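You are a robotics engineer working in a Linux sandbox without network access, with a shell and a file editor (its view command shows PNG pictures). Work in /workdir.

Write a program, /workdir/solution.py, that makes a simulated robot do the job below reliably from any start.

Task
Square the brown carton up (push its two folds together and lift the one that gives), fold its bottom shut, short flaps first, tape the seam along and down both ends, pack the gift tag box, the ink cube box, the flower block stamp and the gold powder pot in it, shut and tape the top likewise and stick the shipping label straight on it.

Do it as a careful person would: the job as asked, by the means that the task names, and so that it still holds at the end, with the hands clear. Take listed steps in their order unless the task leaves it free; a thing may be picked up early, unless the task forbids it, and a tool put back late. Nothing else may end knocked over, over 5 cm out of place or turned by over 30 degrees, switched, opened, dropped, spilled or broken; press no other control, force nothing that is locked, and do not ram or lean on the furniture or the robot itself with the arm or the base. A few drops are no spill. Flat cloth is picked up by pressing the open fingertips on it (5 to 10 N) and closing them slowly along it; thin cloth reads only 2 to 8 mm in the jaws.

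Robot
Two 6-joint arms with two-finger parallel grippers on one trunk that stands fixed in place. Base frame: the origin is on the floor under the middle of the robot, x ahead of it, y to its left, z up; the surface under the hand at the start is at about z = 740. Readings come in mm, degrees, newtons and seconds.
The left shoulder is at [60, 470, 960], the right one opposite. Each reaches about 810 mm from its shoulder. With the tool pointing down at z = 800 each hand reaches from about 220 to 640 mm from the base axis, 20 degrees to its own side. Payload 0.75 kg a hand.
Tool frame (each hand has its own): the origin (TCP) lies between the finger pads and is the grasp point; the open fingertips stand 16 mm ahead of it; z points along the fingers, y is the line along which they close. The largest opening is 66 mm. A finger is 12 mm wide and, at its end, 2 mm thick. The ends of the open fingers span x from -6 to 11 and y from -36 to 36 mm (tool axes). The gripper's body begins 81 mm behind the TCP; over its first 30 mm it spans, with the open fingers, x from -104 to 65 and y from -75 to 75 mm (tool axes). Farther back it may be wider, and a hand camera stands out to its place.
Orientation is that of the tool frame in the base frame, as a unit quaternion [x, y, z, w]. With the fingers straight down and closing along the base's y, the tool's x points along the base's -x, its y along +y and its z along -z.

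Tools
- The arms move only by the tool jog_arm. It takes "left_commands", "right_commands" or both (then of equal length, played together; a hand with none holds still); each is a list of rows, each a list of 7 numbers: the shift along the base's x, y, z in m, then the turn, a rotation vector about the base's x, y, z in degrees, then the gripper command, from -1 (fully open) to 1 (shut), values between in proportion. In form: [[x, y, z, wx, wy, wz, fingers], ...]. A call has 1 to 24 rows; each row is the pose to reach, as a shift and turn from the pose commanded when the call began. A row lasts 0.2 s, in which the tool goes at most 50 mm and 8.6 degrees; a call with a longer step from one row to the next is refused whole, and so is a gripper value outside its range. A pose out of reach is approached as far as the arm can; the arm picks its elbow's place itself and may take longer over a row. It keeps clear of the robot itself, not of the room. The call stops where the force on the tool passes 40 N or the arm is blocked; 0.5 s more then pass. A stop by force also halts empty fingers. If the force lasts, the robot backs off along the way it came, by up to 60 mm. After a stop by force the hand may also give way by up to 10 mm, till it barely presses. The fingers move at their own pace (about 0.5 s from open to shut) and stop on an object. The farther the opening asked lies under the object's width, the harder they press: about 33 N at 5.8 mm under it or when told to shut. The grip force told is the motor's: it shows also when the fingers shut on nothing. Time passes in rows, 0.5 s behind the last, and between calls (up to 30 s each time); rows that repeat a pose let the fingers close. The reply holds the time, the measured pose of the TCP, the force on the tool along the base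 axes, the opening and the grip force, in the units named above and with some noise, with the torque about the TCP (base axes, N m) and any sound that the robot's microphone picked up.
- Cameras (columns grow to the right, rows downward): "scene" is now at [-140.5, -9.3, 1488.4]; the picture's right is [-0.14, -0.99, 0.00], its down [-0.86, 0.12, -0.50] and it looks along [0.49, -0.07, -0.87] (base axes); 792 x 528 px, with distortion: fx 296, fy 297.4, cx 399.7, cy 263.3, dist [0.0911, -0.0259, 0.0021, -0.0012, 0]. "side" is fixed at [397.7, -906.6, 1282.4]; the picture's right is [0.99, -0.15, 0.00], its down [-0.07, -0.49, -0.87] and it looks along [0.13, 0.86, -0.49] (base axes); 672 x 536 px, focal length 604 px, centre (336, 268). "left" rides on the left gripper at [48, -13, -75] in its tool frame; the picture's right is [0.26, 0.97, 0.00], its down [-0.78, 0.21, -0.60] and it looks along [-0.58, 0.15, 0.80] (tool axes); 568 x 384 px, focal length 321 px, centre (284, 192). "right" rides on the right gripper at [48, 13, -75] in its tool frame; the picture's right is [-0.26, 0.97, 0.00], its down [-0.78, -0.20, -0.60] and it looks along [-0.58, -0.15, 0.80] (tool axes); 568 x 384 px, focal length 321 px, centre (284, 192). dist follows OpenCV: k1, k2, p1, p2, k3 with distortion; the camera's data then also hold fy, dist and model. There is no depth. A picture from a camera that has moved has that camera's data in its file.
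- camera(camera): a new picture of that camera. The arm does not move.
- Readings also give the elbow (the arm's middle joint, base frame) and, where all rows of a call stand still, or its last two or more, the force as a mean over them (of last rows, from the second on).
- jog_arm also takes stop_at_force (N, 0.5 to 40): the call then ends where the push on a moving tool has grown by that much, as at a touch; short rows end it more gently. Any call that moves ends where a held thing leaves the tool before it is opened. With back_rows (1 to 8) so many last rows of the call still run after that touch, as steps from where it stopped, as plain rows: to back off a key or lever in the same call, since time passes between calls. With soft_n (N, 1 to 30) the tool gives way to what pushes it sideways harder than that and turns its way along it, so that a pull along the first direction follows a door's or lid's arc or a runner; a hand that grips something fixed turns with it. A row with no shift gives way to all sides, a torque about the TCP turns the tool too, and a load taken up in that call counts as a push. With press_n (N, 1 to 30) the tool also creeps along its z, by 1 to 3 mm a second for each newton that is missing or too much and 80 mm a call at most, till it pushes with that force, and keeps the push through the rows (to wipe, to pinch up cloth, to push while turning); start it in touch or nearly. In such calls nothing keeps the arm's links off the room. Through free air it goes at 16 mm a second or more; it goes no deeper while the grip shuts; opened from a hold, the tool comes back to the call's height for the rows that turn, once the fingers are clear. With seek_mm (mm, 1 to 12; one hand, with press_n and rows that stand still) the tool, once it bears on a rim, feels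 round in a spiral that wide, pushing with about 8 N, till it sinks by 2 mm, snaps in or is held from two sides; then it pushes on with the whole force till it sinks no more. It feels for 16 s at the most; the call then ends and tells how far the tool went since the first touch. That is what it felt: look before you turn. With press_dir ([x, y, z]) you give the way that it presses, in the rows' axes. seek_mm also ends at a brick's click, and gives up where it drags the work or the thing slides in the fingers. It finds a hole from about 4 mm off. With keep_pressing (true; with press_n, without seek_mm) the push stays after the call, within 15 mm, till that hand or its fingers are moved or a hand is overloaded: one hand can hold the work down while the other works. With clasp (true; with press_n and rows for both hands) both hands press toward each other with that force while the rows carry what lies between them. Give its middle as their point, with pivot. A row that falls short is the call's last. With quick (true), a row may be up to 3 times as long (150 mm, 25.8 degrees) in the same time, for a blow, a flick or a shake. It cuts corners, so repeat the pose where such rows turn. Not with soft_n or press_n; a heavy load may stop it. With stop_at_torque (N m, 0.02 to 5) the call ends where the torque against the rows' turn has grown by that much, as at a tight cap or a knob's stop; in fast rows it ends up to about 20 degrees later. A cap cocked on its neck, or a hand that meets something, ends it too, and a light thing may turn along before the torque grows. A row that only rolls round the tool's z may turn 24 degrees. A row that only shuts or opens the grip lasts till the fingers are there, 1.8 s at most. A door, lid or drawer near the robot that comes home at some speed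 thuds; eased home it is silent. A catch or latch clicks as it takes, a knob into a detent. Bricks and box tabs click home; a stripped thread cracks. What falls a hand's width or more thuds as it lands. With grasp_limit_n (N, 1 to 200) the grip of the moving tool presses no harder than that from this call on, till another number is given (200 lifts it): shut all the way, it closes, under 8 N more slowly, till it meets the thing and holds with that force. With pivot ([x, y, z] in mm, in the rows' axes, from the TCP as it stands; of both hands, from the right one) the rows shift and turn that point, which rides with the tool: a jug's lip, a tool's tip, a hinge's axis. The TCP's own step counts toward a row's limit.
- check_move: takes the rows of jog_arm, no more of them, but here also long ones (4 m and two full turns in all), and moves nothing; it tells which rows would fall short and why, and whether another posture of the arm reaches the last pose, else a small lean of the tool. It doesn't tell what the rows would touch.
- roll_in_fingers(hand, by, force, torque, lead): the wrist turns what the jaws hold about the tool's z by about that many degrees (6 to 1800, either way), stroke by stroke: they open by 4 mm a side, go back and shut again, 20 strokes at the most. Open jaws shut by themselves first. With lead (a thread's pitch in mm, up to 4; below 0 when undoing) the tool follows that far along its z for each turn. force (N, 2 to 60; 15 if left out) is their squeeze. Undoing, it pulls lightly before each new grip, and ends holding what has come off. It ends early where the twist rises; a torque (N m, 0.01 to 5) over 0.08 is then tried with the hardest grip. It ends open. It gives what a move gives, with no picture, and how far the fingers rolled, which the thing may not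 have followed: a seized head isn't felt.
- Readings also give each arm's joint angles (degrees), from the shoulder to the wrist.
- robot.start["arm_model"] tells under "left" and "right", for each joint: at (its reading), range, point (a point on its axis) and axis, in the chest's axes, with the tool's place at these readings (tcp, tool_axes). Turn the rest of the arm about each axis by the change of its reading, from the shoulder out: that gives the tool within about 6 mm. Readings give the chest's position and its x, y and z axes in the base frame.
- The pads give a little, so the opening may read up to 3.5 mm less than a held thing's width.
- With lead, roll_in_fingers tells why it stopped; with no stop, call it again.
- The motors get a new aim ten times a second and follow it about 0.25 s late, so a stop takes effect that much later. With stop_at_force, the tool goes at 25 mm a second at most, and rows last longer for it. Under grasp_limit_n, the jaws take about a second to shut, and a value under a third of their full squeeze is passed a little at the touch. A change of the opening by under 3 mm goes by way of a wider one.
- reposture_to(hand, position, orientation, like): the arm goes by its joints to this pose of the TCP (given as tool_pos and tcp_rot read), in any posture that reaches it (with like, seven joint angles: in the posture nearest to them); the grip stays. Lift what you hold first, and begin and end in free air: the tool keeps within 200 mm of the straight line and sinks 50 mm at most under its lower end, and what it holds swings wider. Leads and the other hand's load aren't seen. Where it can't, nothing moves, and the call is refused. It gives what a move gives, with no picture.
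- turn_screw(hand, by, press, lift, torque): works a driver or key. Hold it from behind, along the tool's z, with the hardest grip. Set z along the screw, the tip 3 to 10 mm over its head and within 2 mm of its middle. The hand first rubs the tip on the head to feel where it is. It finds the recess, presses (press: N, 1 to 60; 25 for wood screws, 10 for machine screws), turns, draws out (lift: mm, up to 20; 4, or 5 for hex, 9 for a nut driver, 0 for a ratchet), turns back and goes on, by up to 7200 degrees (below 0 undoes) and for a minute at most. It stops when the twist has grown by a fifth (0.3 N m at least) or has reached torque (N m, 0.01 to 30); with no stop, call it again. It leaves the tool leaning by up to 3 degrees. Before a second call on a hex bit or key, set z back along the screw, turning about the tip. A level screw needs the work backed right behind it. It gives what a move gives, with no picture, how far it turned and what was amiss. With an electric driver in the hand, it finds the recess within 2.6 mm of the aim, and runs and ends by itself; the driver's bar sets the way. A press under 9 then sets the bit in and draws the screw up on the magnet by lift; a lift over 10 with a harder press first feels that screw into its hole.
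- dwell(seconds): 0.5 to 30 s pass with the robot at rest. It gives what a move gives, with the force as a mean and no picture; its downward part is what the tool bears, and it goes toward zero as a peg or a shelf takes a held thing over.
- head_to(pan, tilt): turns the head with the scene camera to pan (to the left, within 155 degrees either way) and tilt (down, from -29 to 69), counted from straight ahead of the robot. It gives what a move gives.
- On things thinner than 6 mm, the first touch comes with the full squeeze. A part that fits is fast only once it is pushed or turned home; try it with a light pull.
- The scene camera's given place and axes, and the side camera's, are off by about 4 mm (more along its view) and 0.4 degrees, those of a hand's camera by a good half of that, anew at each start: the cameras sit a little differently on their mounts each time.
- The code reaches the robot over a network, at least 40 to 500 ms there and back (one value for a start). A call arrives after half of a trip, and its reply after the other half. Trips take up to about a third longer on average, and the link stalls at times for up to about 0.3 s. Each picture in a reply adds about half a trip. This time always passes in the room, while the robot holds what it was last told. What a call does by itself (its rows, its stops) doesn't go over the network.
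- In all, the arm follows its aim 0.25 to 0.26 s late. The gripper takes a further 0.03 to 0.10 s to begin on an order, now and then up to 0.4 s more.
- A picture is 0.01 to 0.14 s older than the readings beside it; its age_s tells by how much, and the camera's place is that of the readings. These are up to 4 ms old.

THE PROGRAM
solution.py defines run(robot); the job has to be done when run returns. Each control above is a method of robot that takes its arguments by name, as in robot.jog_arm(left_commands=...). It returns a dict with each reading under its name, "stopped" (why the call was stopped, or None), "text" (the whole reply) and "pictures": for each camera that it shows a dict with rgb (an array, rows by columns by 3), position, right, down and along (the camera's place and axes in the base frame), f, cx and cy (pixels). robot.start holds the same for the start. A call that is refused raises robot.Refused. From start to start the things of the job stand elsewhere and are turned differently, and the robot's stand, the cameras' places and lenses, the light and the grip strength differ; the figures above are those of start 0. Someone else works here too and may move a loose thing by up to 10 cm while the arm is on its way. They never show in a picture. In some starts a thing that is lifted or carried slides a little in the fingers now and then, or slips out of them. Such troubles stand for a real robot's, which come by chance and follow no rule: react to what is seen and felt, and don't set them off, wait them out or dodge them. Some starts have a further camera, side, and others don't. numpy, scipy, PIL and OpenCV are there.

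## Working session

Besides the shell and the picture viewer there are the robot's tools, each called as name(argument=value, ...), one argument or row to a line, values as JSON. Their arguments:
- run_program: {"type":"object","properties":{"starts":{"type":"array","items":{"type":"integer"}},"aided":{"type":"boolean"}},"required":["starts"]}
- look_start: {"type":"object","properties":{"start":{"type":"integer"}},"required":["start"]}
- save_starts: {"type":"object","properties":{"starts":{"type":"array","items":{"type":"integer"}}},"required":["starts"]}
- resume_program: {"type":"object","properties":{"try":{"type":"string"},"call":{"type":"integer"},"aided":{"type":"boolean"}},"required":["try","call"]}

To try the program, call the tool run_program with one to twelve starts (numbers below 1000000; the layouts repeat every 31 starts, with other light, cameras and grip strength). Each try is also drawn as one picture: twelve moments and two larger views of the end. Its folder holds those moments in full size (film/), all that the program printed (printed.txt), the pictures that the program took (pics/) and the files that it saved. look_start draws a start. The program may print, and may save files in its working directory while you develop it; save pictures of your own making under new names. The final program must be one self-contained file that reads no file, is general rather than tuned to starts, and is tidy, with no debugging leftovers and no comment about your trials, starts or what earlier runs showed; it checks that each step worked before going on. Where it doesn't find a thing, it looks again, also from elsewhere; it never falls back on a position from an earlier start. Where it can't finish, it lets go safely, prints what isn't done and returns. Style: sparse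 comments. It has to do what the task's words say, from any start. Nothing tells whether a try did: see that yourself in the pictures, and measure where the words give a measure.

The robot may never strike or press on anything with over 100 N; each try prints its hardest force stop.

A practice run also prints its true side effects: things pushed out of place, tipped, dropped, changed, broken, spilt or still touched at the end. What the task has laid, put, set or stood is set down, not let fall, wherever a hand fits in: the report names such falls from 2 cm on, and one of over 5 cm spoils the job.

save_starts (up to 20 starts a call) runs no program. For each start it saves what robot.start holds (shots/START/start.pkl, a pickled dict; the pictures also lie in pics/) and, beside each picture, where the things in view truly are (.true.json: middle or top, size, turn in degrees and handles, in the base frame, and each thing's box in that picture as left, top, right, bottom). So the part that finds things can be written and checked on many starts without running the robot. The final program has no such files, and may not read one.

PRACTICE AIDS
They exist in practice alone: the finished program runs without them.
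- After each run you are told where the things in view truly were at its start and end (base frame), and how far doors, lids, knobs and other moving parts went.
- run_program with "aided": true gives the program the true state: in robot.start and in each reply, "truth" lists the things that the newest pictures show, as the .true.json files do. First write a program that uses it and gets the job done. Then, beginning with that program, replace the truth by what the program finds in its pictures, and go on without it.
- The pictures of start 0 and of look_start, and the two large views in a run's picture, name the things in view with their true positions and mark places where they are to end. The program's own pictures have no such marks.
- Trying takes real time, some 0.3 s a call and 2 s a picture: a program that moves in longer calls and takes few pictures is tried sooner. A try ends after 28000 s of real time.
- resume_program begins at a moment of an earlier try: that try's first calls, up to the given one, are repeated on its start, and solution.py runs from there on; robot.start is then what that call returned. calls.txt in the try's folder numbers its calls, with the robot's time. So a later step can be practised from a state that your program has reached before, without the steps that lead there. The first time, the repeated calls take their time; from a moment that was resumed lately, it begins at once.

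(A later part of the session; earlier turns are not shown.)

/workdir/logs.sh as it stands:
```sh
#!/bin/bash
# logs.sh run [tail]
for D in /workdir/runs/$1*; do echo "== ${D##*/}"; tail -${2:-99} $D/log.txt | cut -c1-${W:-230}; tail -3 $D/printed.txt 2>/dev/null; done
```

```bash
cd /workdir && cat src/b_view.py src/e_carton.py
```

```text
# ---------------------------------------------------------------- pictures

MAT_COLOUR = vec(88, 133, 112)


def ramp(x, low, high):
    return np.clip((x - low) / (high - low), 0, 1)


class View:
    """A picture with its camera."""

    def __init__(self, picture, tint=None):
        self.rgb = np.asarray(picture["rgb"])
        u, _, v = np.linalg.svd(np.column_stack([picture["right"], picture["down"], picture["along"]]))
        self.pose = Pose(picture["position"], u @ v)
        self.focal = vec(picture["f"], picture.get("fy", picture["f"]))
        self.centre = vec(picture["cx"], picture["cy"]) - 0.5
        self.lens = np.array(picture.get("dist", np.zeros(5)), float)
        self.prepare(tint)

    def prepare(self, tint):
        """Evens out the camera's brightness and colour cast; without a tint, by the mat's green."""
        self.smooth = cv2.GaussianBlur(self.rgb.astype(np.float32), (0, 0), 0.7)
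        r, g, b = cv2.split(self.smooth)
        mat = (g > 1.2 * r + 3) & (g < 1.9 * r) & (g > b) & (g > 35)
        if tint is None and mat.sum() > 1500:
            tint = MAT_COLOUR / np.median(self.smooth[mat], axis=0)
        self.tint = tint
        if tint is not None:
            self.smooth *= tint.astype(np.float32)
        r, g, b = cv2.split(self.smooth)
        self.green = ramp((g - r) / (g + r + 12), 0.04, 0.14)
        self.brown = ramp((r - b) / (r + b + 12), 0.03, 0.12)

    def colour(self, name):
        """How much each pixel has a colour, from 0 to 1."""
        if name.startswith("not "):
            return 1 - self.colour(name[4:])
        if " or " in name:
            return np.maximum(*map(self.colour, name.split(" or ", 1)))
        r, g, b = cv2.split(self.smooth + 6)
        most, least = np.maximum(np.maximum(r, g), b), np.minimum(np.minimum(r, g), b)
        return {"green": lambda: self.green, "brown": lambda: self.brown,
                "white": lambda: ramp(least, 105, 140) * ramp(least / most, 0.72, 0.84),
                "dark": lambda: 1 - ramp(most, 85, 135), "light": lambda: ramp(most, 115, 160),
                "teal": lambda: ramp(g / r, 1.12, 1.3) * np.maximum(ramp(b / g, 0.87, 0.93), ramp(g / r, 1.7, 2)),
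                "purple": lambda: ramp(np.minimum(r, b) / g, 1.02, 1.12),
                "orange": lambda: ramp(r / b, 2.0, 2.6) * ramp(r, 50, 80)}[name]()

    def project(self, P):
        q = self.pose.local(P)
        depth = np.maximum(q[..., 2], 1e-3)
        x, y = np.clip(q[..., 0] / depth, -1.8, 1.8), np.clip(q[..., 1] / depth, -1.8, 1.8)
        k1, k2, p1, p2, k3 = self.lens
        r = x * x + y * y
        gain = 1 + r * (k1 + r * (k2 + r * k3))
        bent = [x * gain + 2 * p1 * x * y + p2 * (r + 2 * x * x), y * gain + p1 * (r + 2 * y * y) + 2 * p2 * x * y]
        return np.stack(bent, -1) * self.focal + self.centre

    def local_rays(self, uv):
        uv = np.asarray(uv, float)
        if not uv.size:
            return np.zeros((0, 3))
        flat = cv2.undistortPoints(((uv - self.centre) / self.focal).reshape(-1, 1, 2), np.eye(3), self.lens)
        return np.concatenate([flat.reshape(uv.shape), np.ones(uv.shape[:-1] + (1,))], -1)

    def hit(self, uv, z):
        """Where the pixels' rays meet the height z."""
        d = self.local_rays(uv) @ self.pose.R.T
        return self.pose.p + d * ((z - self.pose.p[2]) / d[..., 2])[..., None]

    def sample(self, image, P):
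        """The image's values at a 2-D array of points; NaN outside."""
        uv = self.project(P).astype(np.float32)
        return cv2.remap(image, uv[..., 0], uv[..., 1], cv2.INTER_LINEAR, borderValue=(np.nan,) * 3)


def grid(plane, xs, ys):
    X, Y = np.meshgrid(xs, ys, indexing="ij")
    return plane(np.stack([X, Y, np.zeros_like(X)], -1))


def blobs(mask, least):
    """The pixel lists (row, column) of the mask's regions, largest first."""
    count, labels, stats, _ = cv2.connectedComponentsWithStats(mask.astype(np.uint8), connectivity=4)
    order = sorted(range(1, count), key=lambda i: -stats[i, cv2.CC_STAT_AREA])
    return [np.argwhere(labels == i) for i in order if stats[i, cv2.CC_STAT_AREA] >= least]


def disc(size):
    return cv2.getStructuringElement(cv2.MORPH_ELLIPSE, (size, size))


# ---------------------------------------------------------------- calibration on the cutting mat

MAT = vec(180, 220)


def mat_marks(kind):
    """Points on the mat's rim or grid lines, and the lines' normals."""
    points, normals = [], []
    for axis in (0, 1):
        across, along = np.eye(3)[axis], np.eye(3)[1 - axis]
        if kind == "rim":
            places, step = (-MAT[axis], MAT[axis]), 4.0
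        else:
            pitch = 50 if kind == "heavy" else 10
            places, step = [c for c in range(10 - int(MAT[axis]), int(MAT[axis]), 10) if c % pitch == 0], 10.0
        for c in places:
            for t in np.arange(15 - MAT[1 - axis], MAT[1 - axis] - 14, step):
                points.append(across * c + along * t)
                normals.append(across * (np.sign(c) if kind == "rim" else 1))
    return np.array(points), np.array(normals)


MAT_MARKS = {kind: mat_marks(kind) for kind in ("rim", "heavy", "thin")}


def find_marks(view, kind, reach):
    """With the view's pose in the mat's frame: rays to the marks found, their lines and pixels per mm."""
    P, N = MAT_MARKS[kind]
    uv = view.project(P)
    seen = (view.pose.local(P)[:, 2] > 30) & (uv > -40).all(1) & (uv < np.add(view.rgb.shape[1::-1], 40)).all(1)
    if not seen.any():
        return np.zeros((0, 3)), np.zeros((0, 3)), np.zeros((0, 3)), np.zeros(0)
    P, N = P[seen], N[seen]
    T = np.cross(N, EZ)
    half, step = max(3, round(3 * view.pose.p[2] / view.focal[0])), 0.5 if reach > 5 else 0.25
    t, k = np.arange(-reach - half, reach + half + 0.01, step), int(half / step)
    X = P[:, None] + N[:, None] * t[None, :, None]
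    green = view.sample(view.green - view.brown, X)
    if kind == "rim":
        total = np.cumsum(np.nan_to_num(green), 1)
        score = (2 * total[:, k:-k] - total[:, :-2 * k] - total[:, 2 * k:]) / (2 * k)
        found = score.max(1) > 0.62
        slope = np.nan_to_num(np.gradient(view.sample(view.smooth[..., 0] - view.smooth[..., 1], X), axis=1))
        weight = np.clip(slope[:, k:-k], 0, None) ** 2
    else:
        light = np.log(1 + sum(view.sample(view.smooth[..., 1], X + T[:, None] * s) for s in (-2.5, 0, 2.5)))
        score = np.nan_to_num(light[:, k:-k] - np.maximum(light[:, :-2 * k], light[:, 2 * k:]), nan=-1)
        score[~((green[:, :-2 * k] > 0.3) & (green[:, 2 * k:] > 0.3))] = -1
        found = score.max(1) > (0.12 if kind == "heavy" else 0.035)
        weight = np.clip(score - 0.5 * score.max(1, keepdims=True), 0, None)
    weight = weight * (np.abs(np.arange(score.shape[1]) - score.argmax(1)[:, None]) <= 0.7 * k)
    Q = P + N * ((weight * t[k:-k]).sum(1) / (weight.sum(1) + 1e-9))[:, None]
    uv = view.project(Q)
    a, b = view.project(Q + T) - uv, view.project(Q + N) - uv
    scale = np.abs(a[:, 0] * b[:, 1] - a[:, 1] * b[:, 0]) / (np.linalg.norm(a, axis=1) + 1e-9)
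    if kind == "thin":
        found &= scale > 0.6
    return view.local_rays(uv[found]), P[found], N[found], scale[found]


def mark_errors(camera, marks):
    rays, P, N, scale = marks
    d = rays @ camera.R.T
    return ((camera.p - d * (camera.p[2] / d[:, 2])[:, None] - P) * N).sum(1) * scale


def nudge(x):
    return Pose(x[:3], turn(x[3:6]))


def register(view, mat, stages):
    """Aligns a picture with the mat, coarse to fine. Returns the marks and the camera in the mat's frame."""
    view = copy.copy(view)
    view.pose = start = mat.inv() @ view.pose
    x = np.zeros(6)
    for kinds, tolerance, (mm, degrees) in stages:
        marks = [np.concatenate(part) for part in zip(*[find_marks(view, *kind) for kind in kinds])]
        if len(marks[0]) < 30:
            return None
        x, e, _ = gauss_newton(lambda x: np.r_[mark_errors(start @ nudge(x), marks), x[:3] / mm, x[3:] / degrees],
                               x, 8, np.r_[np.full(len(marks[0]), tolerance), np.full(6, 1e3)])
        view.pose = start @ nudge(x)
    good = np.abs(e[:-6]) < 0.6
    if good.sum() < 100 or np.median(np.abs(e[:-6])) > 0.25:
        return None
    return [part[good] for part in marks], view.pose


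SCENE_STAGES = [([("rim", 25)], 3, (1, 0.2)), ([("rim", 10)], 1, (2, 0.3)), ([("rim", 5)], 0.5, (8, 0.8))]
HAND_STAGES = [([("rim", 35)], 4, (0.7, 0.2)), ([("rim", 12)], 1.5, (0.7, 0.2)),
               ([("rim", 8), ("heavy", 8)], 1.5, (10, 3)), ([("rim", 5), ("heavy", 5)], 1.5, (10, 3)),
               ([("rim", 3), ("thin", 3)], 0.5, (30, 10)), ([("rim", 3), ("thin", 2)], 0.5, (30, 10))]


def find_mat(view):
    """The mat's frame: the place where a green rectangle of its size has the best rim."""
    xs, ys = np.arange(100, 850, 4.0), np.arange(-500, 600, 4.0)
    green = np.nan_to_num(view.sample(view.green - view.brown, grid(Pose(EZ * TABLE, np.eye(3)), xs, ys)))
    X, Y = np.meshgrid(np.arange(-260, 261, 4.0), np.arange(-280, 281, 4.0), indexing="ij")
    best = (0, None)
    for yaw in np.arange(-12, 12.1, 1.5):
        out = np.maximum(np.abs(X * cos(yaw) + Y * sin(yaw)) - MAT[0], np.abs(Y * cos(yaw) - X * sin(yaw)) - MAT[1])
        kernel = (-np.sign(out) * (np.abs(out) < 16)).astype(np.float32)
        score = cv2.filter2D(green, -1, kernel / np.abs(kernel).sum(), borderType=cv2.BORDER_CONSTANT)
        i, j = np.unravel_index(score.argmax(), score.shape)
        if score[i, j] > best[0]:
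            best = (score[i, j], Pose((xs[i], ys[j], TABLE), rz(yaw)))
    return best[1] if best[0] > 0.2 else None


class Calibration:
    """Joint offsets, camera mounts and the mat's place, fitted to all pictures of the mat at once."""

    SPREAD = np.r_[10, 10, 1.5, np.tile(np.r_[[1.5] * 6, [2.0] * 3, [0.25] * 3], 2), 3, 3, 5, [0.4] * 3]

    def __init__(self, rig, scene, mat):
        self.rig, self.scene, self.mat = rig, scene.pose, mat
        self.shots, self.x = [], np.zeros(len(self.SPREAD))

    def add(self, view):
        found = register(view, self.rig.mat, SCENE_STAGES if view.name == "scene" else HAND_STAGES)
        if found is None:
            return False
        marks, camera = found
        _, _, covariance = gauss_newton(lambda x: mark_errors(camera @ nudge(x), marks) / 0.5, np.zeros(6), 1)
        floor = np.diag(np.r_[[0.3] * 3, [0.08] * 3] ** 2) * (0.05 if view.name == "scene" else 1)
        shot = {"name": view.name, "camera": camera, "weight": np.linalg.cholesky(np.linalg.inv(covariance + floor)).T}
        if view.name != "scene":
            arm = self.rig[view.name]
            shot["q"] = arm.q - arm.offset
            shot["on_tool"] = forward(view.name, arm.q_read).inv() @ arm.read @ view.on_tool
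        self.shots.append(shot)
        self.fit()
        return True

    def unpack(self, x):
        arms = {h: (x[3 + 12 * i:9 + 12 * i], nudge(x[9 + 12 * i:])) for i, h in enumerate(HANDS)}
        return Pose(self.mat.p + vec(x[0], x[1], 0), rz(x[2]) @ self.mat.R), arms, nudge(x[27:])

    def errors(self, x):
        mat, arms, head = self.unpack(x)
        out = []
        for shot in self.shots:
            name = shot["name"]
            if name == "scene":
                camera = self.scene @ head
            else:
                camera = forward(name, shot["q"] + arms[name][0]) @ shot["on_tool"] @ arms[name][1]
            miss = (mat @ shot["camera"]).inv() @ camera
            out.append(shot["weight"] @ np.r_[miss.p, np.degrees(cv2.Rodrigues(miss.R)[0].ravel())])
        return np.array(out)

    def fit(self):
        robust = np.r_[np.full(6 * len(self.shots), 3.0), np.full(len(self.x), 1e3)]
        self.x = gauss_newton(lambda x: np.r_[self.errors(x).ravel(), x / self.SPREAD], self.x, 3, robust)[0]
        self.rig.mat, arms, self.rig.head = self.unpack(self.x)
        for h in HANDS:
            self.rig[h].offset, self.rig[h].mount = arms[h]

    def count(self, name):
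        fits = np.linalg.norm(self.errors(self.x), axis=1) < 8
        return sum(ok and shot["name"] == name for ok, shot in zip(fits, self.shots))


def rest_pose(hand):
    return Pose((330, -SIDE[hand] * 520, 1060), aim(0))


def survey_pose(hand, spot, yaw, pitch, roll, distance):
    """The tool pose whose camera sees spot between the fingers; angles as for the right hand."""
    s = SIDE[hand]
    R = aim(s * yaw, pitch, s * roll)
    return Pose(spot - R @ (unit([-0.4, -0.1 * s, 0.9]) * distance + vec(48, 13 * s, -75)), R)


SURVEY = [((-130, -170), 20, 95, 0, 330), ((-130, -170), 50, 80, 100, 300), ((130, -170), 30, 80, -90, 310),
          ((-110, 150), 65, 55, 150, 330), ((130, -170), 80, 30, 160, 300), ((-130, -170), 100, 55, 80, 280),
          ((-130, -170), 0, 60, -110, 290), ((130, 150), 45, 60, 0, 380), ((130, -170), 40, 75, 20, 300),
          ((-130, -170), 60, 60, -150, 300)]


def calibrate(rig):
    rig.move({h: rest_pose(h) for h in HANDS}, speed=45)
    for pan, tilt in ((2, 50), (-10, 45), (15, 55)):
        rig.call("head_to", pan=pan, tilt=tilt)
        scene = rig.look("scene")
        rig.mat = find_mat(scene)
        if rig.mat is not None:
            fit = Calibration(rig, scene, rig.mat)
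            if fit.add(scene):
                break
    else:
        raise Failed("the cutting mat was not found")
    for hand in HANDS:
        for (x, y), *angles in SURVEY:
            pose = survey_pose(hand, rig.mat(x, SIDE[hand] * y, 0), *angles)
            if fit.count(hand) < 6 and inverse(hand, pose) is not None:
                rig.swing(hand, pose)
                fit.add(rig.look(hand))
        rig.swing(hand, rest_pose(hand))
        if fit.count(hand) < 3:
            raise Failed(f"the {hand} arm could not be calibrated")
    return fit


# ---------------------------------------------------------------- the carton's shape

LENGTH, WIDTH, CARD, FLAP = 105.0, 75.0, 3.5, 75.0
SHORT, LONG = ((1, 0), (-1, 0)), ((0, 1), (0, -1))


def hinge_of(n):
    """Half the box's size along the wall's normal n, the hinge's height and half the flap's width."""
    return (LENGTH, 42.0, WIDTH - 3) if n[0] else (WIDTH, 46.0, LENGTH - 3)


class Carton:
    """The squared carton. Its frame has x along the seam and z towards the end being worked on."""

    def __init__(self, pose):
        self.pose = pose
        self.flaps = {(n, end): 0.0 for n in SHORT + LONG for end in (1, -1)}

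    @staticmethod
    def hinge(n, angle, end=1):
        """A flap's frame on its hinge: x runs out along the flap, z out of its outer face."""
        half, height, _ = hinge_of(n)
        out, up = vec(*n, 0), EZ * end
        along, normal = up * cos(angle) - out * sin(angle), out * cos(angle) + up * sin(angle)
        return Pose(out * half + up * height, np.column_stack([along, np.cross(normal, along), normal]))

    def flap(self, n, angle):
        return self.pose @ self.hinge(n, angle)

    def plates(self):
        walls = {n: block(self.hinge(n, 0), (-2 * hinge_of(n)[1], -hinge_of(n)[2] - 5, 0),
                          (0, hinge_of(n)[2] + 5, CARD)) for n in SHORT + LONG}
        flaps = {(n, end): block(self.hinge(n, angle, end), (0, -hinge_of(n)[2], 0), (FLAP, hinge_of(n)[2], CARD))
                 for (n, end), angle in self.flaps.items()}
        return {**walls, **flaps}

    def blocks(self):
        return [(self.pose @ pose, half) for pose, half in self.plates().values()]

    def fit(self, views, reach, swing, loose):
        """Fits the pose and, within loose degrees, the flaps at the worked end. Returns the fitted copy."""
        plates = self.plates()
        x, y, z = LENGTH + CARD - 1, WIDTH + CARD - 1, CARD / 2
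        corners = np.concatenate([wire((a, b, -44), (a, b, 44)) for a in (-x, x) for b in (-y, y)])
        parts, angles = [Part([corners], blocks=plates.values())], {}
        for (n, end), angle in self.flaps.items():
            half = hinge_of(n)[2]
            rim, fold = wire((0, half, z), (FLAP, half, z), (FLAP, -half, z), (0, -half, z)), wire((0, half, z), (0, -half, z))
            off = np.arange(-(loose // 3), loose // 3 + 1) * 3.0 if end > 0 else np.zeros(1)
            angles[n, end] = angle + off
            weights = [np.r_[np.ones(len(rim)), np.full(len(fold), min(1, abs(a) / 40))] for a in angle + off]
            parts.append(Part([self.hinge(n, a, end)(np.r_[rim, fold]) for a in angle + off], weights,
                              3 * (off / (loose + 1)) ** 2, [b for key, b in plates.items() if key != (n, end)]))
        edges = [Edges(v, self.pose.p, 190 + reach, "brown") for v in views]
        pose, shapes, quality, count = match(edges, self.pose, parts, reach, swing)
        fitted = Carton(pose)
        fitted.flaps = {key: angles[key][k] for key, k in zip(self.flaps, shapes[1:])}
        return fitted, quality, count
```

```bash
cd /workdir && cat src/d_match.py src/f_things.py
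```

```text
# ---------------------------------------------------------------- fitting wire models to pictures

DIRECTIONS = 12


def wire(*corners, step=9.0):
    """Short pieces of line along a run of corners, as pairs of points."""
    pieces = []
    for a, b in zip(np.array(corners, float), np.array(corners[1:], float)):
        count = max(1, round(np.linalg.norm(b - a) / step))
        middles = a + (b - a) * ((np.arange(count) + 0.5) / count)[:, None]
        pieces.append(np.stack([middles, middles + unit(b - a)], 1))
    return np.concatenate(pieces)


def rectangle(x, y, z, step=9.0):
    return wire((-x, -y, z), (x, -y, z), (x, y, z), (-x, y, z), (-x, -y, z), step=step)


def circle(x, y, z, radius):
    return wire(*[(x + radius * cos(a), y + radius * sin(a), z) for a in range(0, 361, 15)], step=99)


def hidden(P, eye, blocks):
    """Whether a block stands between the points and the eye."""
    out = np.zeros(P.shape[:-1], bool)
    for pose, half in blocks:
        start = pose.local(P)
        ray = pose.local(eye) - start + 1e-6
        ray /= np.linalg.norm(ray, axis=-1, keepdims=True)
        a, b = (half - 1.5 - start) / ray, (1.5 - half - start) / ray
        out |= np.maximum(np.minimum(a, b).max(-1), 5) < np.maximum(a, b).min(-1)
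    return out


class Edges:
    """How far each pixel round a place is from an edge of each direction; NaN where an arm is in the way."""

    def __init__(self, view, middle, radius, near):
        self.view = view
        depth = max(view.pose.local(middle)[2], 60)
        self.zoom = 2 if view.focal[0] / depth < 0.7 else 1
        span = radius * view.focal[0] / depth * 1.3
        size = np.array(view.rgb.shape[1::-1])
        self.corner = np.clip(view.project(middle) - span, 0, size - 16).astype(int)
        (x0, y0), (x1, y1) = self.corner, np.clip(view.project(middle) + span, self.corner + 16, size).astype(int)

        def part(image):
            return cv2.resize(image[y0:y1, x0:x1].astype(np.float32), None, fx=self.zoom, fy=self.zoom,
                              interpolation=cv2.INTER_CUBIC)

        colour = np.clip(part(view.smooth), 0, None)
        light = cv2.GaussianBlur(np.log(colour + 80), (0, 0), 1.1)
        dx, dy = (cv2.Sobel(light, -1, *order) * self.zoom * 180 for order in ((1, 0), (0, 1)))
        edge = cv2.Canny(dx.astype(np.int16), dy.astype(np.int16), 22, 33, L2gradient=True) > 0
        strong = np.hypot(dx, dy).max(2) > 60
        angle = np.degrees(np.arctan2(2 * (dx * dy).sum(2), (dx * dx - dy * dy).sum(2))) / 2
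        grey = (colour.max(2) < 95) & (colour.max(2) < 1.22 * colour.min(2) + 3)
        arm = cv2.morphologyEx(grey.astype(np.uint8), cv2.MORPH_OPEN, disc(3 * self.zoom + 1))
        arm = cv2.dilate(arm, disc(4 * self.zoom + 1)) > 0
        arm &= near != "white"
        if near is not None:
            edge &= cv2.dilate((part(view.colour(near)) > 0.5).astype(np.uint8), disc(2 * self.zoom + 3)) > 0
        maps = [[cv2.distanceTransform((~(chosen & ~arm & (np.abs(wrap(angle - k * 180 / DIRECTIONS, 180)) < 15)))
                                       .astype(np.uint8), cv2.DIST_L2, 3) for k in range(DIRECTIONS)]
                for chosen in (edge & strong, edge)]
        self.maps = np.where(arm[..., None], np.nan, np.moveaxis(maps, 0, -1))
        self.maps[:, [0, -1]] = self.maps[:, :, [0, -1]] = np.nan

    def pixels(self, P):
        return (self.view.project(P) - self.corner + 0.5) * self.zoom

    def misses(self, pieces, shifts, plane):
        """For each shift of the pieces in a plane, their distances in mm to edges that run as they do."""
        P = pieces[:, 0]
        uv = self.pixels(P)
        run = self.pixels(pieces[:, 1]) - uv
        direction = np.round(np.arctan2(run[:, 0], -run[:, 1]) * DIRECTIONS / np.pi).astype(int) % DIRECTIONS
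        slope = np.array([self.pixels(P + 8 * e) - self.pixels(P - 8 * e) for e in plane.T[:2]], np.float32) / 16
        height, width = self.maps.shape[1:3]
        u = np.clip(uv[:, 0].astype(np.float32) + shifts @ slope[..., 0], 0, width - 1).astype(np.int32)
        v = np.clip(uv[:, 1].astype(np.float32) + shifts @ slope[..., 1], 0, height - 1).astype(np.int32)
        scale = np.maximum(self.view.pose.local(P)[:, 2], 30) / self.view.focal[0] / self.zoom
        return self.maps[direction, v, u] * scale.astype(np.float32)[:, None]


class Part:
    """A piece of a model in one or more shapes, each with its wires' weights and its cost."""

    def __init__(self, shapes, weights=1.0, costs=0.0, blocks=()):
        self.shapes, self.blocks = np.array(shapes), blocks
        self.weights = np.broadcast_to(weights, self.shapes.shape[:2])
        self.costs = np.broadcast_to(costs, len(self.shapes))


def match(edges, pose, parts, reach, swing, plane=WORLD.R):
    """Slides and turns a model in a plane till it lies on the edges.

    Returns its pose, each part's shape, the share of the wires in sight that are matched, and their number."""
    step, start = max(reach / 10, 2.5), pose
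    radius = max(np.linalg.norm(part.shapes, axis=-1).max() for part in parts) * 0.7
    while True:
        tolerance = 1.2 * step + 2.2
        offsets = np.arange(-(reach // step), reach // step + 1) * step
        shifts = np.array([(x, y) for x in offsets for y in offsets if np.hypot(x, y) <= reach * 1.15], np.float32)
        turn_step = np.degrees(step / radius) * 1.2
        best = None
        seen = [[part.weights * ~hidden(part.shapes[:, :, 0], pose.local(e.view.pose.p), part.blocks)
                 for part in parts] for e in edges]
        for angle in np.arange(-(swing // turn_step), swing // turn_step + 1) * turn_step:
            trial = Pose(pose.p, plane @ rz(angle) @ plane.T @ pose.R)
            total = -np.linalg.norm(shifts + (pose.p - start.p) @ plane[:, :2], axis=1) * 0.01
            choices = []
            for i, part in enumerate(parts):
                hits, count = np.zeros((2, len(shifts), len(part.shapes)))
                for e, weights in zip(edges, seen):
                    which = np.nonzero(weights[i])
                    miss = e.misses(trial(part.shapes[which]), shifts, plane)
                    spread = (np.eye(len(part.shapes))[which[0]] * weights[i][which][:, None]).astype(np.float32)
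                    near = np.fmax(1 - (miss / tolerance) ** 2, 0)
                    hits += np.maximum(near[..., 0], near[..., 1] * 0.6) @ spread
                    count += (miss[..., 0] >= 0) @ spread
                score = hits - 0.3 * count - part.costs
                total = total + score.max(1)
                choices.append((score.argmax(1), hits, count))
            k = total.argmax()
            if best is None or total[k] > best[0]:
                best = (total[k], trial + plane[:, :2] @ shifts[k], [c[k] for c, _, _ in choices],
                        sum(h[k, c[k]] for c, h, _ in choices), sum(n[k, c[k]] for c, _, n in choices))
        _, pose, shapes, hits, count = best
        if step < 1:
            return pose, shapes, hits / (count + 1), count
        reach, swing, step = 1.6 * step, 1.6 * turn_step, step / 2.6


def search(view, z, pattern, yaws, near, reach):
    """The best place at height z for a pattern: regions, each with the colour it has or, with "not", lacks."""
    offsets = np.arange(-(reach // 3) - 60, reach // 3 + 61) * 3.0
    points = grid(Pose((near[0], near[1], z), np.eye(3)), offsets, offsets)
    X, Y = np.meshgrid(*[np.arange(-180, 181, 3.0)] * 2, indexing="ij")
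    within = np.hypot(*np.meshgrid(offsets, offsets)) <= reach
    maps, best = {}, (-1, None)
    for yaw in yaws:
        score = within * 1.0
        for colour, region in pattern(X * cos(yaw) + Y * sin(yaw), Y * cos(yaw) - X * sin(yaw)):
            if colour not in maps:
                maps[colour] = np.nan_to_num(view.sample(view.colour(colour), points))
            rim = 60 - np.abs(np.argwhere(region) - 60).max()
            kernel = (region / region.sum())[rim:121 - rim, rim:121 - rim]
            score = score * np.clip(cv2.filter2D(maps[colour], -1, kernel), 0, 1)
        i, j = np.unravel_index(score.argmax(), score.shape)
        if score[i, j] > best[0]:
            best = (score[i, j], Pose(points[i, j], rz(yaw)))
    return best


# ---------------------------------------------------------------- the other things

def inside(X, Y, x, y):
    return (np.abs(X) <= x) & (np.abs(Y) <= y)


def band(X, Y, x, y, low, high):
    """The strip from low to high mm outside a rectangle."""
    return inside(X, Y, x + high, y + high) & ~inside(X, Y, x + low, y + low)


def ring(X, Y, low, high):
    return (np.hypot(X, Y) >= low) & (np.hypot(X, Y) <= high)


class Thing:
    """A loose thing. Its frame is level at height z; its pattern lies top above that."""

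    name, z, top, yaws, swing, near_colour, pose = "", TABLE, 0.0, range(0, 180, 10), 12, None, None

    def blocks(self):
        return [(self.pose @ pose, half) for pose, half in self.solids()]

    def refine(self, views, pose, reach, swing, plane=WORLD.R):
        """The fitted pose, and the share of the outline that the pictures bear out."""
        wires = self.wires()
        edges = [Edges(v, pose.p, np.abs(wires).max() + 25 + reach, self.near_colour) for v in views]
        pose, _, quality, count = match(edges, pose, [Part([wires], blocks=self.solids())], reach, swing, plane)
        return pose, quality * min(1, count / (0.4 * len(wires)))

    def guesses(self, view, near, reach):
        score, pose = search(view, self.z + self.top, self.pattern, self.yaws, near, reach)
        return [(pose - EZ * self.top, 8, self.swing)] if score > 0.05 else []

    def find(self, views, near, reach):
        """Looks for the thing within reach of a place and takes its pose, if it is there."""
        guesses = [guess for view in views for guess in self.guesses(view, near, reach)]
        if self.pose is not None:
            guesses.insert(0, (self.pose, 12, min(self.swing, 10)))
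        fits = [self.refine(views, *guess) for guess in guesses]
        pose, quality = max(fits, key=lambda fit: fit[1], default=(None, 0))
        if quality > 0.45:
            self.pose = pose
        return quality > 0.45


class Good(Thing):
    """Something to pack; it stands on the order board."""

    z = TABLE + 8

    def __init__(self, name, size, colour):
        self.name, self.size, self.colour, self.top = name, vec(*size), colour, size[2]
        self.round = size[0] == size[1]
        if self.round or colour == "dark":
            self.yaws, self.swing = [0], 0 if self.round else 90

    def solids(self):
        x, y, z = self.size / 2
        return [block(WORLD, (-x, -y, 0), (x, y, 2 * z))]

    def pattern(self, X, Y):
        x, y, _ = self.size / 2
        if self.round:
            return [("white", ring(X, Y, 0, x - 4)), ("not white or teal or purple", ring(X, Y, x + 4, x + 14))] * 2
        if self.colour == "dark":
            return [("not light", ring(X, Y, 4, 12))] * 2 + [("brown or white", inside(X, Y, x, y))] + [
                ("light", ring(X - 19 * cos(a), Y - 19 * sin(a), 0, 3.5)) for a in range(0, 360, 45)]
        return [("white", inside(X, Y, x - 9, y - 8)), (self.colour, band(X, Y, x, y, -5, 1)),
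                ("not white", band(X, Y, x, y, 2, 11)), ("white or " + self.colour, inside(X, Y, x, y))]

    def wires(self):
        x, y, z = self.size / 2
        if self.round:
            return circle(0, 0, 2 * z, x)
        return np.concatenate([rectangle(x, y, 2 * z, 5), rectangle(x, y, 0, 14)]
                              + [wire((a, b, 0), (a, b, 2 * z)) for a in (-x, x) for b in (-y, y)])


class Gun(Thing):
    """The tape gun, lying on its side: x runs from the handle's middle towards the roller."""

    name, z, top, yaws = "tape gun", TABLE + 29, 24.0, range(0, 360, 10)
    ROLL, ROLLER = vec(130.5, 25, 0), vec(231, -32, 0)
    BALLS = np.array([(x, 0, 0, 19) for x in range(-50, 70, 22)]
                     + [(128 + 27 * cos(a), 25 + 27 * sin(a), 0, 30) for a in range(0, 360, 45)]
                     + [(185, 0, 0, 26), (205, -24, -12, 15), (205, -24, 12, 15)]
                     + [(230, -37, z, 12) for z in (-14, 0, 14)], float)

    def solids(self):
        roll = [block(Pose(self.ROLL, rz(a)), (-53, -22, -29), (53, 22, 24)) for a in range(0, 180, 45)]
        return roll + [block(WORLD, (-60, -11, -29), (72, 11, 15)), block(WORLD, (170, -50, -29), (245, 10, 24))]

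    def pattern(self, X, Y):
        x, y, _ = self.ROLL
        return [("teal", ring(X - x, Y - y, 0, 28)), ("brown", ring(X - x, Y - y, 41, 52)),
                ("teal", inside(X - 5, Y, 58, 10))]

    def wires(self):
        x, y, _ = self.ROLL
        return np.concatenate([circle(x, y, 25, 55), circle(x, y, 25, 38), rectangle(65, 11, 15, 7) + EX * 5.5])


class Label(Thing):
    """The shipping label on its feeder: x runs from its free end into the feeder."""

    name, z, near_colour, yaws = "shipping label", TABLE + 75, "white", range(0, 360, 10)
    HALF = (57, 38)

    def solids(self):
        return [block(WORLD, (-33, -60, -75), (85, 60, 0))]

    def pattern(self, X, Y):
        rim = band(X, Y, *self.HALF, 5, 17)
        return [("white", inside(X, Y, *self.HALF)), ("white", band(X, Y, *self.HALF, -7, 0)), ("not white", rim),
                ("not brown", rim & (X > -30)), ("dark", rim & (X > -30))]

    def wires(self):
        return rectangle(*self.HALF, 0, 5)


class Flat(Thing):
    """The carton before it is squared, in the frame of its front wall, which lies underneath."""

    name = "carton"
    MIDDLE, HALF = Pose((75, 0, 0), np.eye(3)), (180, 121)

    def __init__(self, mat):
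        self.mat, self.angle = mat, 2.0

    def solids(self):
        return [block(WORLD, (-105, -121, 0), (105 + 150 * cos(self.angle), 121, 4 + 150 * sin(self.angle)))]

    @staticmethod
    def outline(angle):
        """The upper two walls with their flaps, when the short walls have risen by angle."""
        fold = vec(-105, 0, 5) + vec(cos(angle), 0, sin(angle)) * 150
        slope = vec(cos(angle), 0, sin(angle))
        run = [(-slope * 150, 0), (-slope * 150, 117), (-slope * 3, 117), (-slope * 3, 44), (EX * 3, 44), (EX * 3, 121),
               (EX * 210, 121), (EX * 210, 0)]
        return np.concatenate([wire(*[fold + p + EY * s * y for p, y in run], step=9.1) for s in (1, -1)])

    def find(self, views, near=None, reach=None):
        """It is what covers the mat; the slots between the upper flaps tell its ends apart."""
        starts = [] if self.pose is None else [self.pose]
        xs = np.arange(-400, 401, 4.0)
        X, Y = np.meshgrid(xs, xs, indexing="ij")
        points = grid(self.mat + EZ * 5, xs, xs)
        cover = np.nan_to_num(views[0].sample(views[0].brown - 2 * views[0].green, points)) * inside(X, Y, *(MAT - 4))
        best = (0.35, [])
        for yaw in range(0, 180, 3):
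            kernel = inside(X * cos(yaw) + Y * sin(yaw), Y * cos(yaw) - X * sin(yaw), *self.HALF)[45:-45, 45:-45]
            score = cv2.filter2D(cover, -1, kernel / kernel.sum(), borderType=cv2.BORDER_CONSTANT)
            i, j = np.unravel_index(score.argmax(), score.shape)
            if score[i, j] > best[0]:
                best = (score[i, j], [Pose(points[i, j] - EZ * 5, self.mat.R @ rz(yaw + k)) @ self.MIDDLE.inv()
                                      for k in (0, 180)])
        angles = np.arange(1.0, 60, 1.5) if self.angle > 5 else np.array([self.angle])
        lower = np.concatenate([wire((-105, s * 121, 2), (102, s * 121, 2)) for s in (1, -1)])
        parts = [Part([self.outline(a) for a in angles])]
        if self.angle > 5:
            parts.append(Part([lower], blocks=self.solids()))
        fits = []
        for start in starts + best[1]:
            edges = [Edges(view, start(self.MIDDLE.p), 270, "brown") for view in views]
            pose, shapes, quality, count = match(edges, start, parts, *((30, 8) if self.angle > 5 else (10, 4)))
            fits.append(((quality - 0.3) * count, quality, pose, angles[shapes[0]]))
        _, quality, pose, angle = max(fits, key=lambda fit: fit[0], default=(0, 0, None, 0))
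        self.fits = [round(f[0]) for f in fits]
        if quality > 0.42:
            self.pose, self.angle = pose, angle
        return quality > 0.42


def the_goods():
    return [Good("ink cube box", (104, 38, 26), "purple"), Good("gift tag box", (84, 52, 30), "teal"),
            Good("flower block stamp", (62, 42, 27), "dark"), Good("gold powder pot", (48, 48, 41), "white")]


# ---------------------------------------------------------------- finding things

def furniture(rig, view):
    """Blocks for the robot's own stand, the instruction sheet and the trays."""
    room = [block(WORLD, (-300, -700, 600), (175, 700, 835))]
    room += [block(Pose(SHOULDER[h], rz(a)), (-85, -35, -130), (85, 35, 40)) for h in HANDS for a in range(0, 180, 45)]
    beyond = grid(rig.mat, np.arange(190, 450, 4.0), np.arange(-500, 500, 4.0))
    for pixels in blobs(view.sample(view.colour("white"), beyond) > 0.5, 1200)[:1]:
        P = rig.mat.local(beyond[tuple(pixels.T)])
        foot = P[P[:, 0] < P[:, 0].min() + 70]
        x, (low, high) = foot[:, 0].min() - 5, np.percentile(foot[:, 1], (0, 100))
        room += [block(rig.mat, (x + back, low, 0), (x + 220, high, z)) for back, z in ((0, 60), (30, 140), (70, 300))]
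    around = grid(rig.mat + EZ * 45, np.arange(-200, 500, 4.0), np.arange(-720, 720, 4.0))
    cloth = cv2.morphologyEx((view.sample(view.colour("teal or purple"), around) > 0.5).astype(np.uint8),
                             cv2.MORPH_OPEN, disc(9))
    for pixels in blobs(cloth, 700):
        P = rig.mat.local(around[tuple(pixels.T)])
        room.append(block(rig.mat, (*P.min(0)[:2] - 25, 0), (*P.max(0)[:2] + 20, 70)))
    return room


def outlooks(rig, hand, spot):
    """Pictures of a place: by the scene camera, by a hand's camera from above, and with the head turned."""
    yield [rig.look("scene")]
    for pitch, yaw in ((85, 0), (65, 30), (65, -30)):
        pose = survey_pose(hand, spot, SIDE[hand] * heading(spot - SHOULDER[hand]) + yaw, pitch, 0, 360)
        if rig[hand].cargo is None and ease(rig, hand, [pose], without=(), touching=()) > 0.5:
            travel(rig, hand, pose, grip=OPEN)
            yield [rig.look(hand)]
    park(rig, hand)
    rig.call("head_to", pan=float(heading(spot - vec(-140, 0, 0))), tilt=50)
    view = rig.look("scene")
    rig.call("head_to", pan=2, tilt=50)
    yield [view]


def seek(rig, hand, thing, near, reach):
    found = any(thing.find(views, near, reach) for views in outlooks(rig, hand, near))
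    require(found, f"the {thing.name} was not found")


def survey(rig):
    """Calibrates on the mat and finds everything on the table."""
    calibrate(rig)
    view = rig.look("scene")
    rig.things = {"table": [block(rig.mat, (-MAT[0] - 35, -1200, -140), (900, 1200, 0))], "room": furniture(rig, view)}
    goods = the_goods()
    for thing in [Flat(rig.mat), Gun(), Label()] + goods:
        hand = "left" if thing in goods or thing.name == "carton" else "right"
        near = rig.mat.p if thing.name == "carton" else rig.mat(20, -SIDE[hand] * 370, 0)
        if not thing.find([view], near, 360):
            seek(rig, hand, thing, near, 360)
        rig.things[thing.name] = thing
    rig.things["board"] = [block(Pose(good.pose.p, goods[0].pose.R), (-72, -42, -8), (72, 42, 0)) for good in goods]


def close_in(rig, hand, thing, plan, grip, margin=20.0):
    """Brings a hand before a thing and looks whether that is still there.

    plan gives the hand's poses in the thing's frame, the waiting pose first. Returns them in the room's."""
    for _ in range(4):
        before, poses = thing.pose, plan()
        travel(rig, hand, *[before @ pose for pose in poses], grip=grip, margin=margin)
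        rig.settle(hand, within=1.5)
        if not thing.find([rig.look(hand), rig.look("scene")], before.p, 130):
            park(rig, hand)
            seek(rig, hand, thing, before.p, 200)
        elif isinstance(thing, Good) and abs(wrap(thing.pose.yaw - before.yaw)) > 90:
            thing.pose = thing.pose @ Pose(NOTHING, rz(180))
        far, angle = before.apart(thing.pose)
        if far < 12 and angle < 10 and rig[hand].target.apart(before @ poses[0])[0] < 5:
            return [thing.pose @ pose for pose in poses]
    raise Failed(f"the {thing.name} did not stay where it was")


def track(rig, loose=0, reach=25, shapes=()):
    """Fits the carton, or the likeliest of other shapes that it may have taken, to new pictures."""
    box = rig.things["carton"]
    views = [rig.look("scene")]
    fits = [box.fit(views, reach, reach / 2, loose)]
    if fits[0][1] < 0.47:
        views += [rig.look(hand) for hand in HANDS]
        fits = [shape.fit(views, wide, wide / 2.5, loose) for shape in (box, *shapes) for wide in (reach, 60, 120)]
    fitted, quality, count = max(fits, key=lambda fit: (fit[1] - 0.3) * fit[2])
    require(quality > 0.36 and count > 60, "the carton is not as it should be")
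    box.pose, box.flaps = fitted.pose, fitted.flaps
    return box
```

```bash
cd /workdir && cat dev/devtools.py; ./logs.sh 059; ls runs | tail -8; ls dev dev/old
```

```text
# ---- development only
import pickle, json, time, base64, traceback
np.set_printoptions(precision=1, suppress=True, linewidth=170)
_T0 = time.time()
class DEV: calls=0; t=0; truth={}; n=0; robot=None
def log(*a):
    with open('log.txt', 'a') as f: print(f'[{DEV.calls} {DEV.t:.0f}s]', *a, file=f)
_call = Rig.call
def _dcall(self, name, **args):
    try: r = _call(self, name, **args)
    except Exception as e:
        log('REFUSED', name, e); raise
    if name != 'check_move': DEV.calls += 1
    DEV.t = r.get('t', DEV.t)
    if r.get('truth') is not None: DEV.truth = {t['name'].replace('brown carton ', ''): t for t in r['truth']}
    if name != 'camera':
        for l in r['text'].split('\n'):
            k = l.split(':')[0]
            if not (k.startswith(('left_', 'right_', 'chest', 'head pan')) or k == 't' or 'joints allow' in k): log('  text:', l[:260])
    return r
Rig.call = _dcall
_look = Rig.look
def _dlook(self, name):
    if DRY: return
    v = _look(self, name); w = copy.copy(v); del w.smooth, w.green, w.brown
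    d = dict(w.__dict__); d['pose'] = (v.pose.p, v.pose.R); d.pop('on_tool', None); d['truth'] = DEV.truth
    d['arms'] = {h: (self[h].pose.p, self[h].pose.R, self[h].width, self[h].q) for h in HANDS}
    if self.mat is not None: d['mat'] = (self.mat.p, self.mat.R)
    pickle.dump(d, open(f'v{DEV.calls:03d}_{name}.pkl', 'wb')); cv2.imwrite(f'v{DEV.calls:03d}_{name}.jpg', v.rgb[:, :, ::-1], [1, 92])
    return v
Rig.look = _dlook
def side(rig):
    try: p = rig.call('camera', camera='side')['pictures']['side']
    except Exception: return
    cv2.imwrite(f'v{DEV.calls:03d}_side.jpg', p['rgb'][:, :, ::-1], [1, 92])
def st(rig, h):
    a = rig[h]; return f"{h[0]} p{a.pose.p} err{a.pose.p-a.target.p} {turn_of(a.pose.R@a.target.R.T)} F{a.force} w{a.width}"
def tr(*names):
    out = []
    for n, t in DEV.truth.items():
        if names and not any(k in n for k in names): continue
        out.append(f"{n}={t['now']:.0f}" if 'now' in t else f"{n}@{t.get('centre', t.get('top'))} y{t.get('yaw')} t{t.get('tilt')}")
    return '; '.join(out)
def enc(o):
    if isinstance(o, np.ndarray): return {'__a': o.tolist()}
    if isinstance(o, (np.floating, np.integer, np.bool_)): return o.item()
    if isinstance(o, dict): return {'__d': [[k, enc(v)] for k, v in o.items()]}
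    if isinstance(o, tuple): return {'__t': [enc(v) for v in o]}
    if isinstance(o, list): return [enc(v) for v in o]
    if o is DEV.robot: return {'__r': 0}
    if isinstance(o, View): return None
    if hasattr(o, '__dict__'): return {'__o': type(o).__name__, 'v': enc(o.__dict__)}
    return o
def tup(k): return tuple(map(tup,k)) if isinstance(k,list) else k
def dec(o):
    if isinstance(o, list): return [dec(v) for v in o]
    if not isinstance(o, dict): return o
    if '__a' in o: return np.array(o['__a'])
    if '__d' in o: return {tup(k): dec(v) for k, v in o['__d']}
    if '__t' in o: return tuple(dec(v) for v in o['__t'])
    if '__r' in o: return DEV.robot
    x = object.__new__(globals()[o['__o']]); x.__dict__.update(dec(o['v']))
    return x
def ckpt(name, state):
    json.dump({'calls': DEV.calls, 't': DEV.t, 'state': enc(state)}, open(f'ck_{name}.json', 'w')); log('CKPT', name, 'real', round(time.time() - _T0))
def restore(robot):
    DEV.robot = robot
    if RESUME is None: return None
    r = json.loads(RESUME); DEV.calls, DEV.t = r['calls'], r['t']; S=dec(r['state'])
    return S
DRY=False
def er(rig,h):
    a=rig[h]; return f"{h[0]}e{a.pose.p-a.target.p} F{np.round(a.force).astype(int)}"
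NAMES={(1,0):'right',(-1,0):'left',(0,1):'back',(0,-1):'front'}
def truebox():
    """box frame from truth of the walls' flaps (Z towards the bottom)"""
    T=DEV.truth; P=[];Q=[]
    for n,q in (('brown carton',(0,-76.7,0)),('back wall',(0,76.7,0)),('left wall',(-106.7,0,0)),('right wall',(106.7,0,0))):
        if n in T: P.append(T[n]['centre']); Q.append(q)
    for e,s in (('bottom',1),('top',-1)):
        for n,q in (('front',(0,-75,46*s)),('back',(0,75,46*s)),('left',(-105,0,42*s)),('right',(105,0,42*s))):
            if f'{n} {e} flap' in T: P.append(T[f'{n} {e} flap']['pivot']); Q.append(q)
    P,Q=np.array(P,float),np.array(Q,float); u,_,v=np.linalg.svd((P-P.mean(0)).T@(Q-Q.mean(0))); R=u@np.diag([1,1,np.linalg.det(u@v)])@v
    return Pose(P.mean(0)-R@Q.mean(0),R)
== 059_start1
[32 48s] DONE 0 find the things real 85
[38 62s] still_there:1535 True [56, -1, 57] flat [495.7  77.6] y-84 a2 true ([486.0, 75.0, 742.0], -84.0) [2.0, 2.0]
[51 88s] <genexpr>:1385 True [33, -1, 32] flat [493.  76.] y-85 a18 true ([494.0, 75.0, 742.0], -85.0) [13.5, 13.5]
[58 102s] still_there:1535 True [54, -34, 58] flat [494.6  76.2] y-85 a16 true ([494.0, 75.0, 742.0], -85.0) [13.5]
[72 143s] lock:1579 q0.09 n447 d0 box [495.  76.] y-85 [0, 0, 0, 0] err [31.4 96.3 66.9] [-19.   1.  -7.] true [0, 1, '?', -1] th12
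[72 143s] FAILED square the carton the carton is not as it should be ['square_carton:1596', 'lock:1579', 'track:2265', 'track:1432', 'require:25'] le[ 2.1 -0.4  1. ] F[-1  2  4] re[ -7.    0.7 -19.7] F[-3 -2  2]
[74 143s] box [495.  76.] y-85 [0, 0, 0, 0] err [31.4 96.3 66.9] [-19.   1.  -7.] true [0, 1, '?', -1] th12
== 059_start26
[37 59s] FAILED find the things the right arm could not be calibrated ['survey:1391', 'calibrate:721'] le[ 3.5 -0.4  7.4] F[2 1 1] re[ 1.2 -0.3  0.3] F[-6  2 -4]
[39 59s] 
== 059_start3
[42 58s] DONE 0 find the things real 106
[43 66s] FAILED square the carton there is no room to slide the carton ['square_carton:1594', 'slide:1523', 'choose:2288', 'choose:924', 'require:25'] le[ 1.3 -0.1 -0.4] F[-7  5  2] re[-1.6 -0.7 -0.2] F[5 0 1]
[45 66s] flat [462.7  90.5] y-177 a2 true None [2.0]
== 059_start6
[30 44s] DONE 0 find the things real 81
[31 51s] choose to slide the carton 0.3
[36 57s] still_there:1535 True [40, 12, 40] flat [430.2 224.5] y-90 a2 true ([440.0, 225.0, 742.0], -90.0) [2.0, 2.0]
[43 74s] <genexpr>:1385 True [62, 24, 63] flat [491.  197.8] y-98 a2 true ([501.0, 197.0, 742.0], -99.0) []
[50 87s] still_there:1535 True [73, 1, 71] flat [492.  197.8] y-99 a2 true ([501.0, 197.0, 742.0], -99.0) [2.0]
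[63 111s] <genexpr>:1385 True [46, 10, 47] flat [496.6 198.1] y-100 a13 true ([506.0, 197.0, 742.0], -100.0) [13.3, 13.3]
[69 122s] still_there:1535 True [61, -22, 59] flat [493.4 197.4] y-99 a14 true ([506.0, 197.0, 742.0], -100.0) [13.3]
[82 160s] lock:1579 q0.54 n216 d14 box [503. 207.] y-97 [0, 0, 0, 0] err [-9.7  2.1 -0.3] [0. 0. 1.] true [0, -1, 0, 0] th92
[91 173s] lock:1587 q0.45 n416 d56 box [527. 157.] y-111 [78, 0, -6, 0] err [-10.4  -6.3  -1.3] [-2. -0.  1.] true [46, -1, -2, 0] th84
[91 173s] DONE 1 square the carton real 341
[94 188s] stand_up:1614 q0.49 n208 d1 box [527. 156.] y-111 [78, 0, -6, 0] err [-10.4  -7.2  -1.3] [-2. -0.  1.] true [46, -1, -2, 0] th84
[102 200s] stand_up:1621 q0.23 n403 d0 box [440.  80.] y-90 [78, 0, -6, 0] err [-39.1 -48.3 -15.3] [-6.  9. 17.] true [39, 4, -10, 1] th73
[102 200s] FAILED stand it up the carton is not as it should be ['stand_up:1621', 'track:2265', 'track:1432', 'require:25'] le[ 2.9  6.2 22. ] F[-5 12 19] re[ 63.5 -59.4   4.8] F[ 15 -21  -5]
[104 200s] box [440.  80.] y-90 [78, 0, -6, 0] err [-19.  -34.2 -17.6] [-7.  5.  8.] true [37, 0, -6, -1] th78
058_start3
058_start30
058_start5
058_start8
059_start1
059_start26
059_start3
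059_start6
dev:
cal1.pkl
cal2.pkl
devtools.py
dry.py
full.py
g1.py
geo.py
kin.py
lay.py
lib0.py
lib1.py
matfit.py
off.py
off2.py
old
ov.py
tc.py
tt.py

dev/old:
devtools_old.py
e1.py
e10.py
e11.py
e12.py
e2.py
e3.py
e4.py
e5.py
e6.py
e7.py
e8.py
e9.py
f1.py
f10.py
f11.py
f12.py
f13.py
f14.py
f15.py
f16.py
f17.py
f18.py
f19.py
f2.py
f20.py
f21.py
f22.py
f23.py
f24.py
f25.py
f26.py
f27.py
f28.py
f29.py
f3.py
f30.py
f4.py
f5.py
f6.py
f7.py
f8.py
f9.py
fit1.py
fit2.py
fit3.py
fit4.py
k1.py
k2.py
k3.py
k4.py
k5.py
k6.py
```

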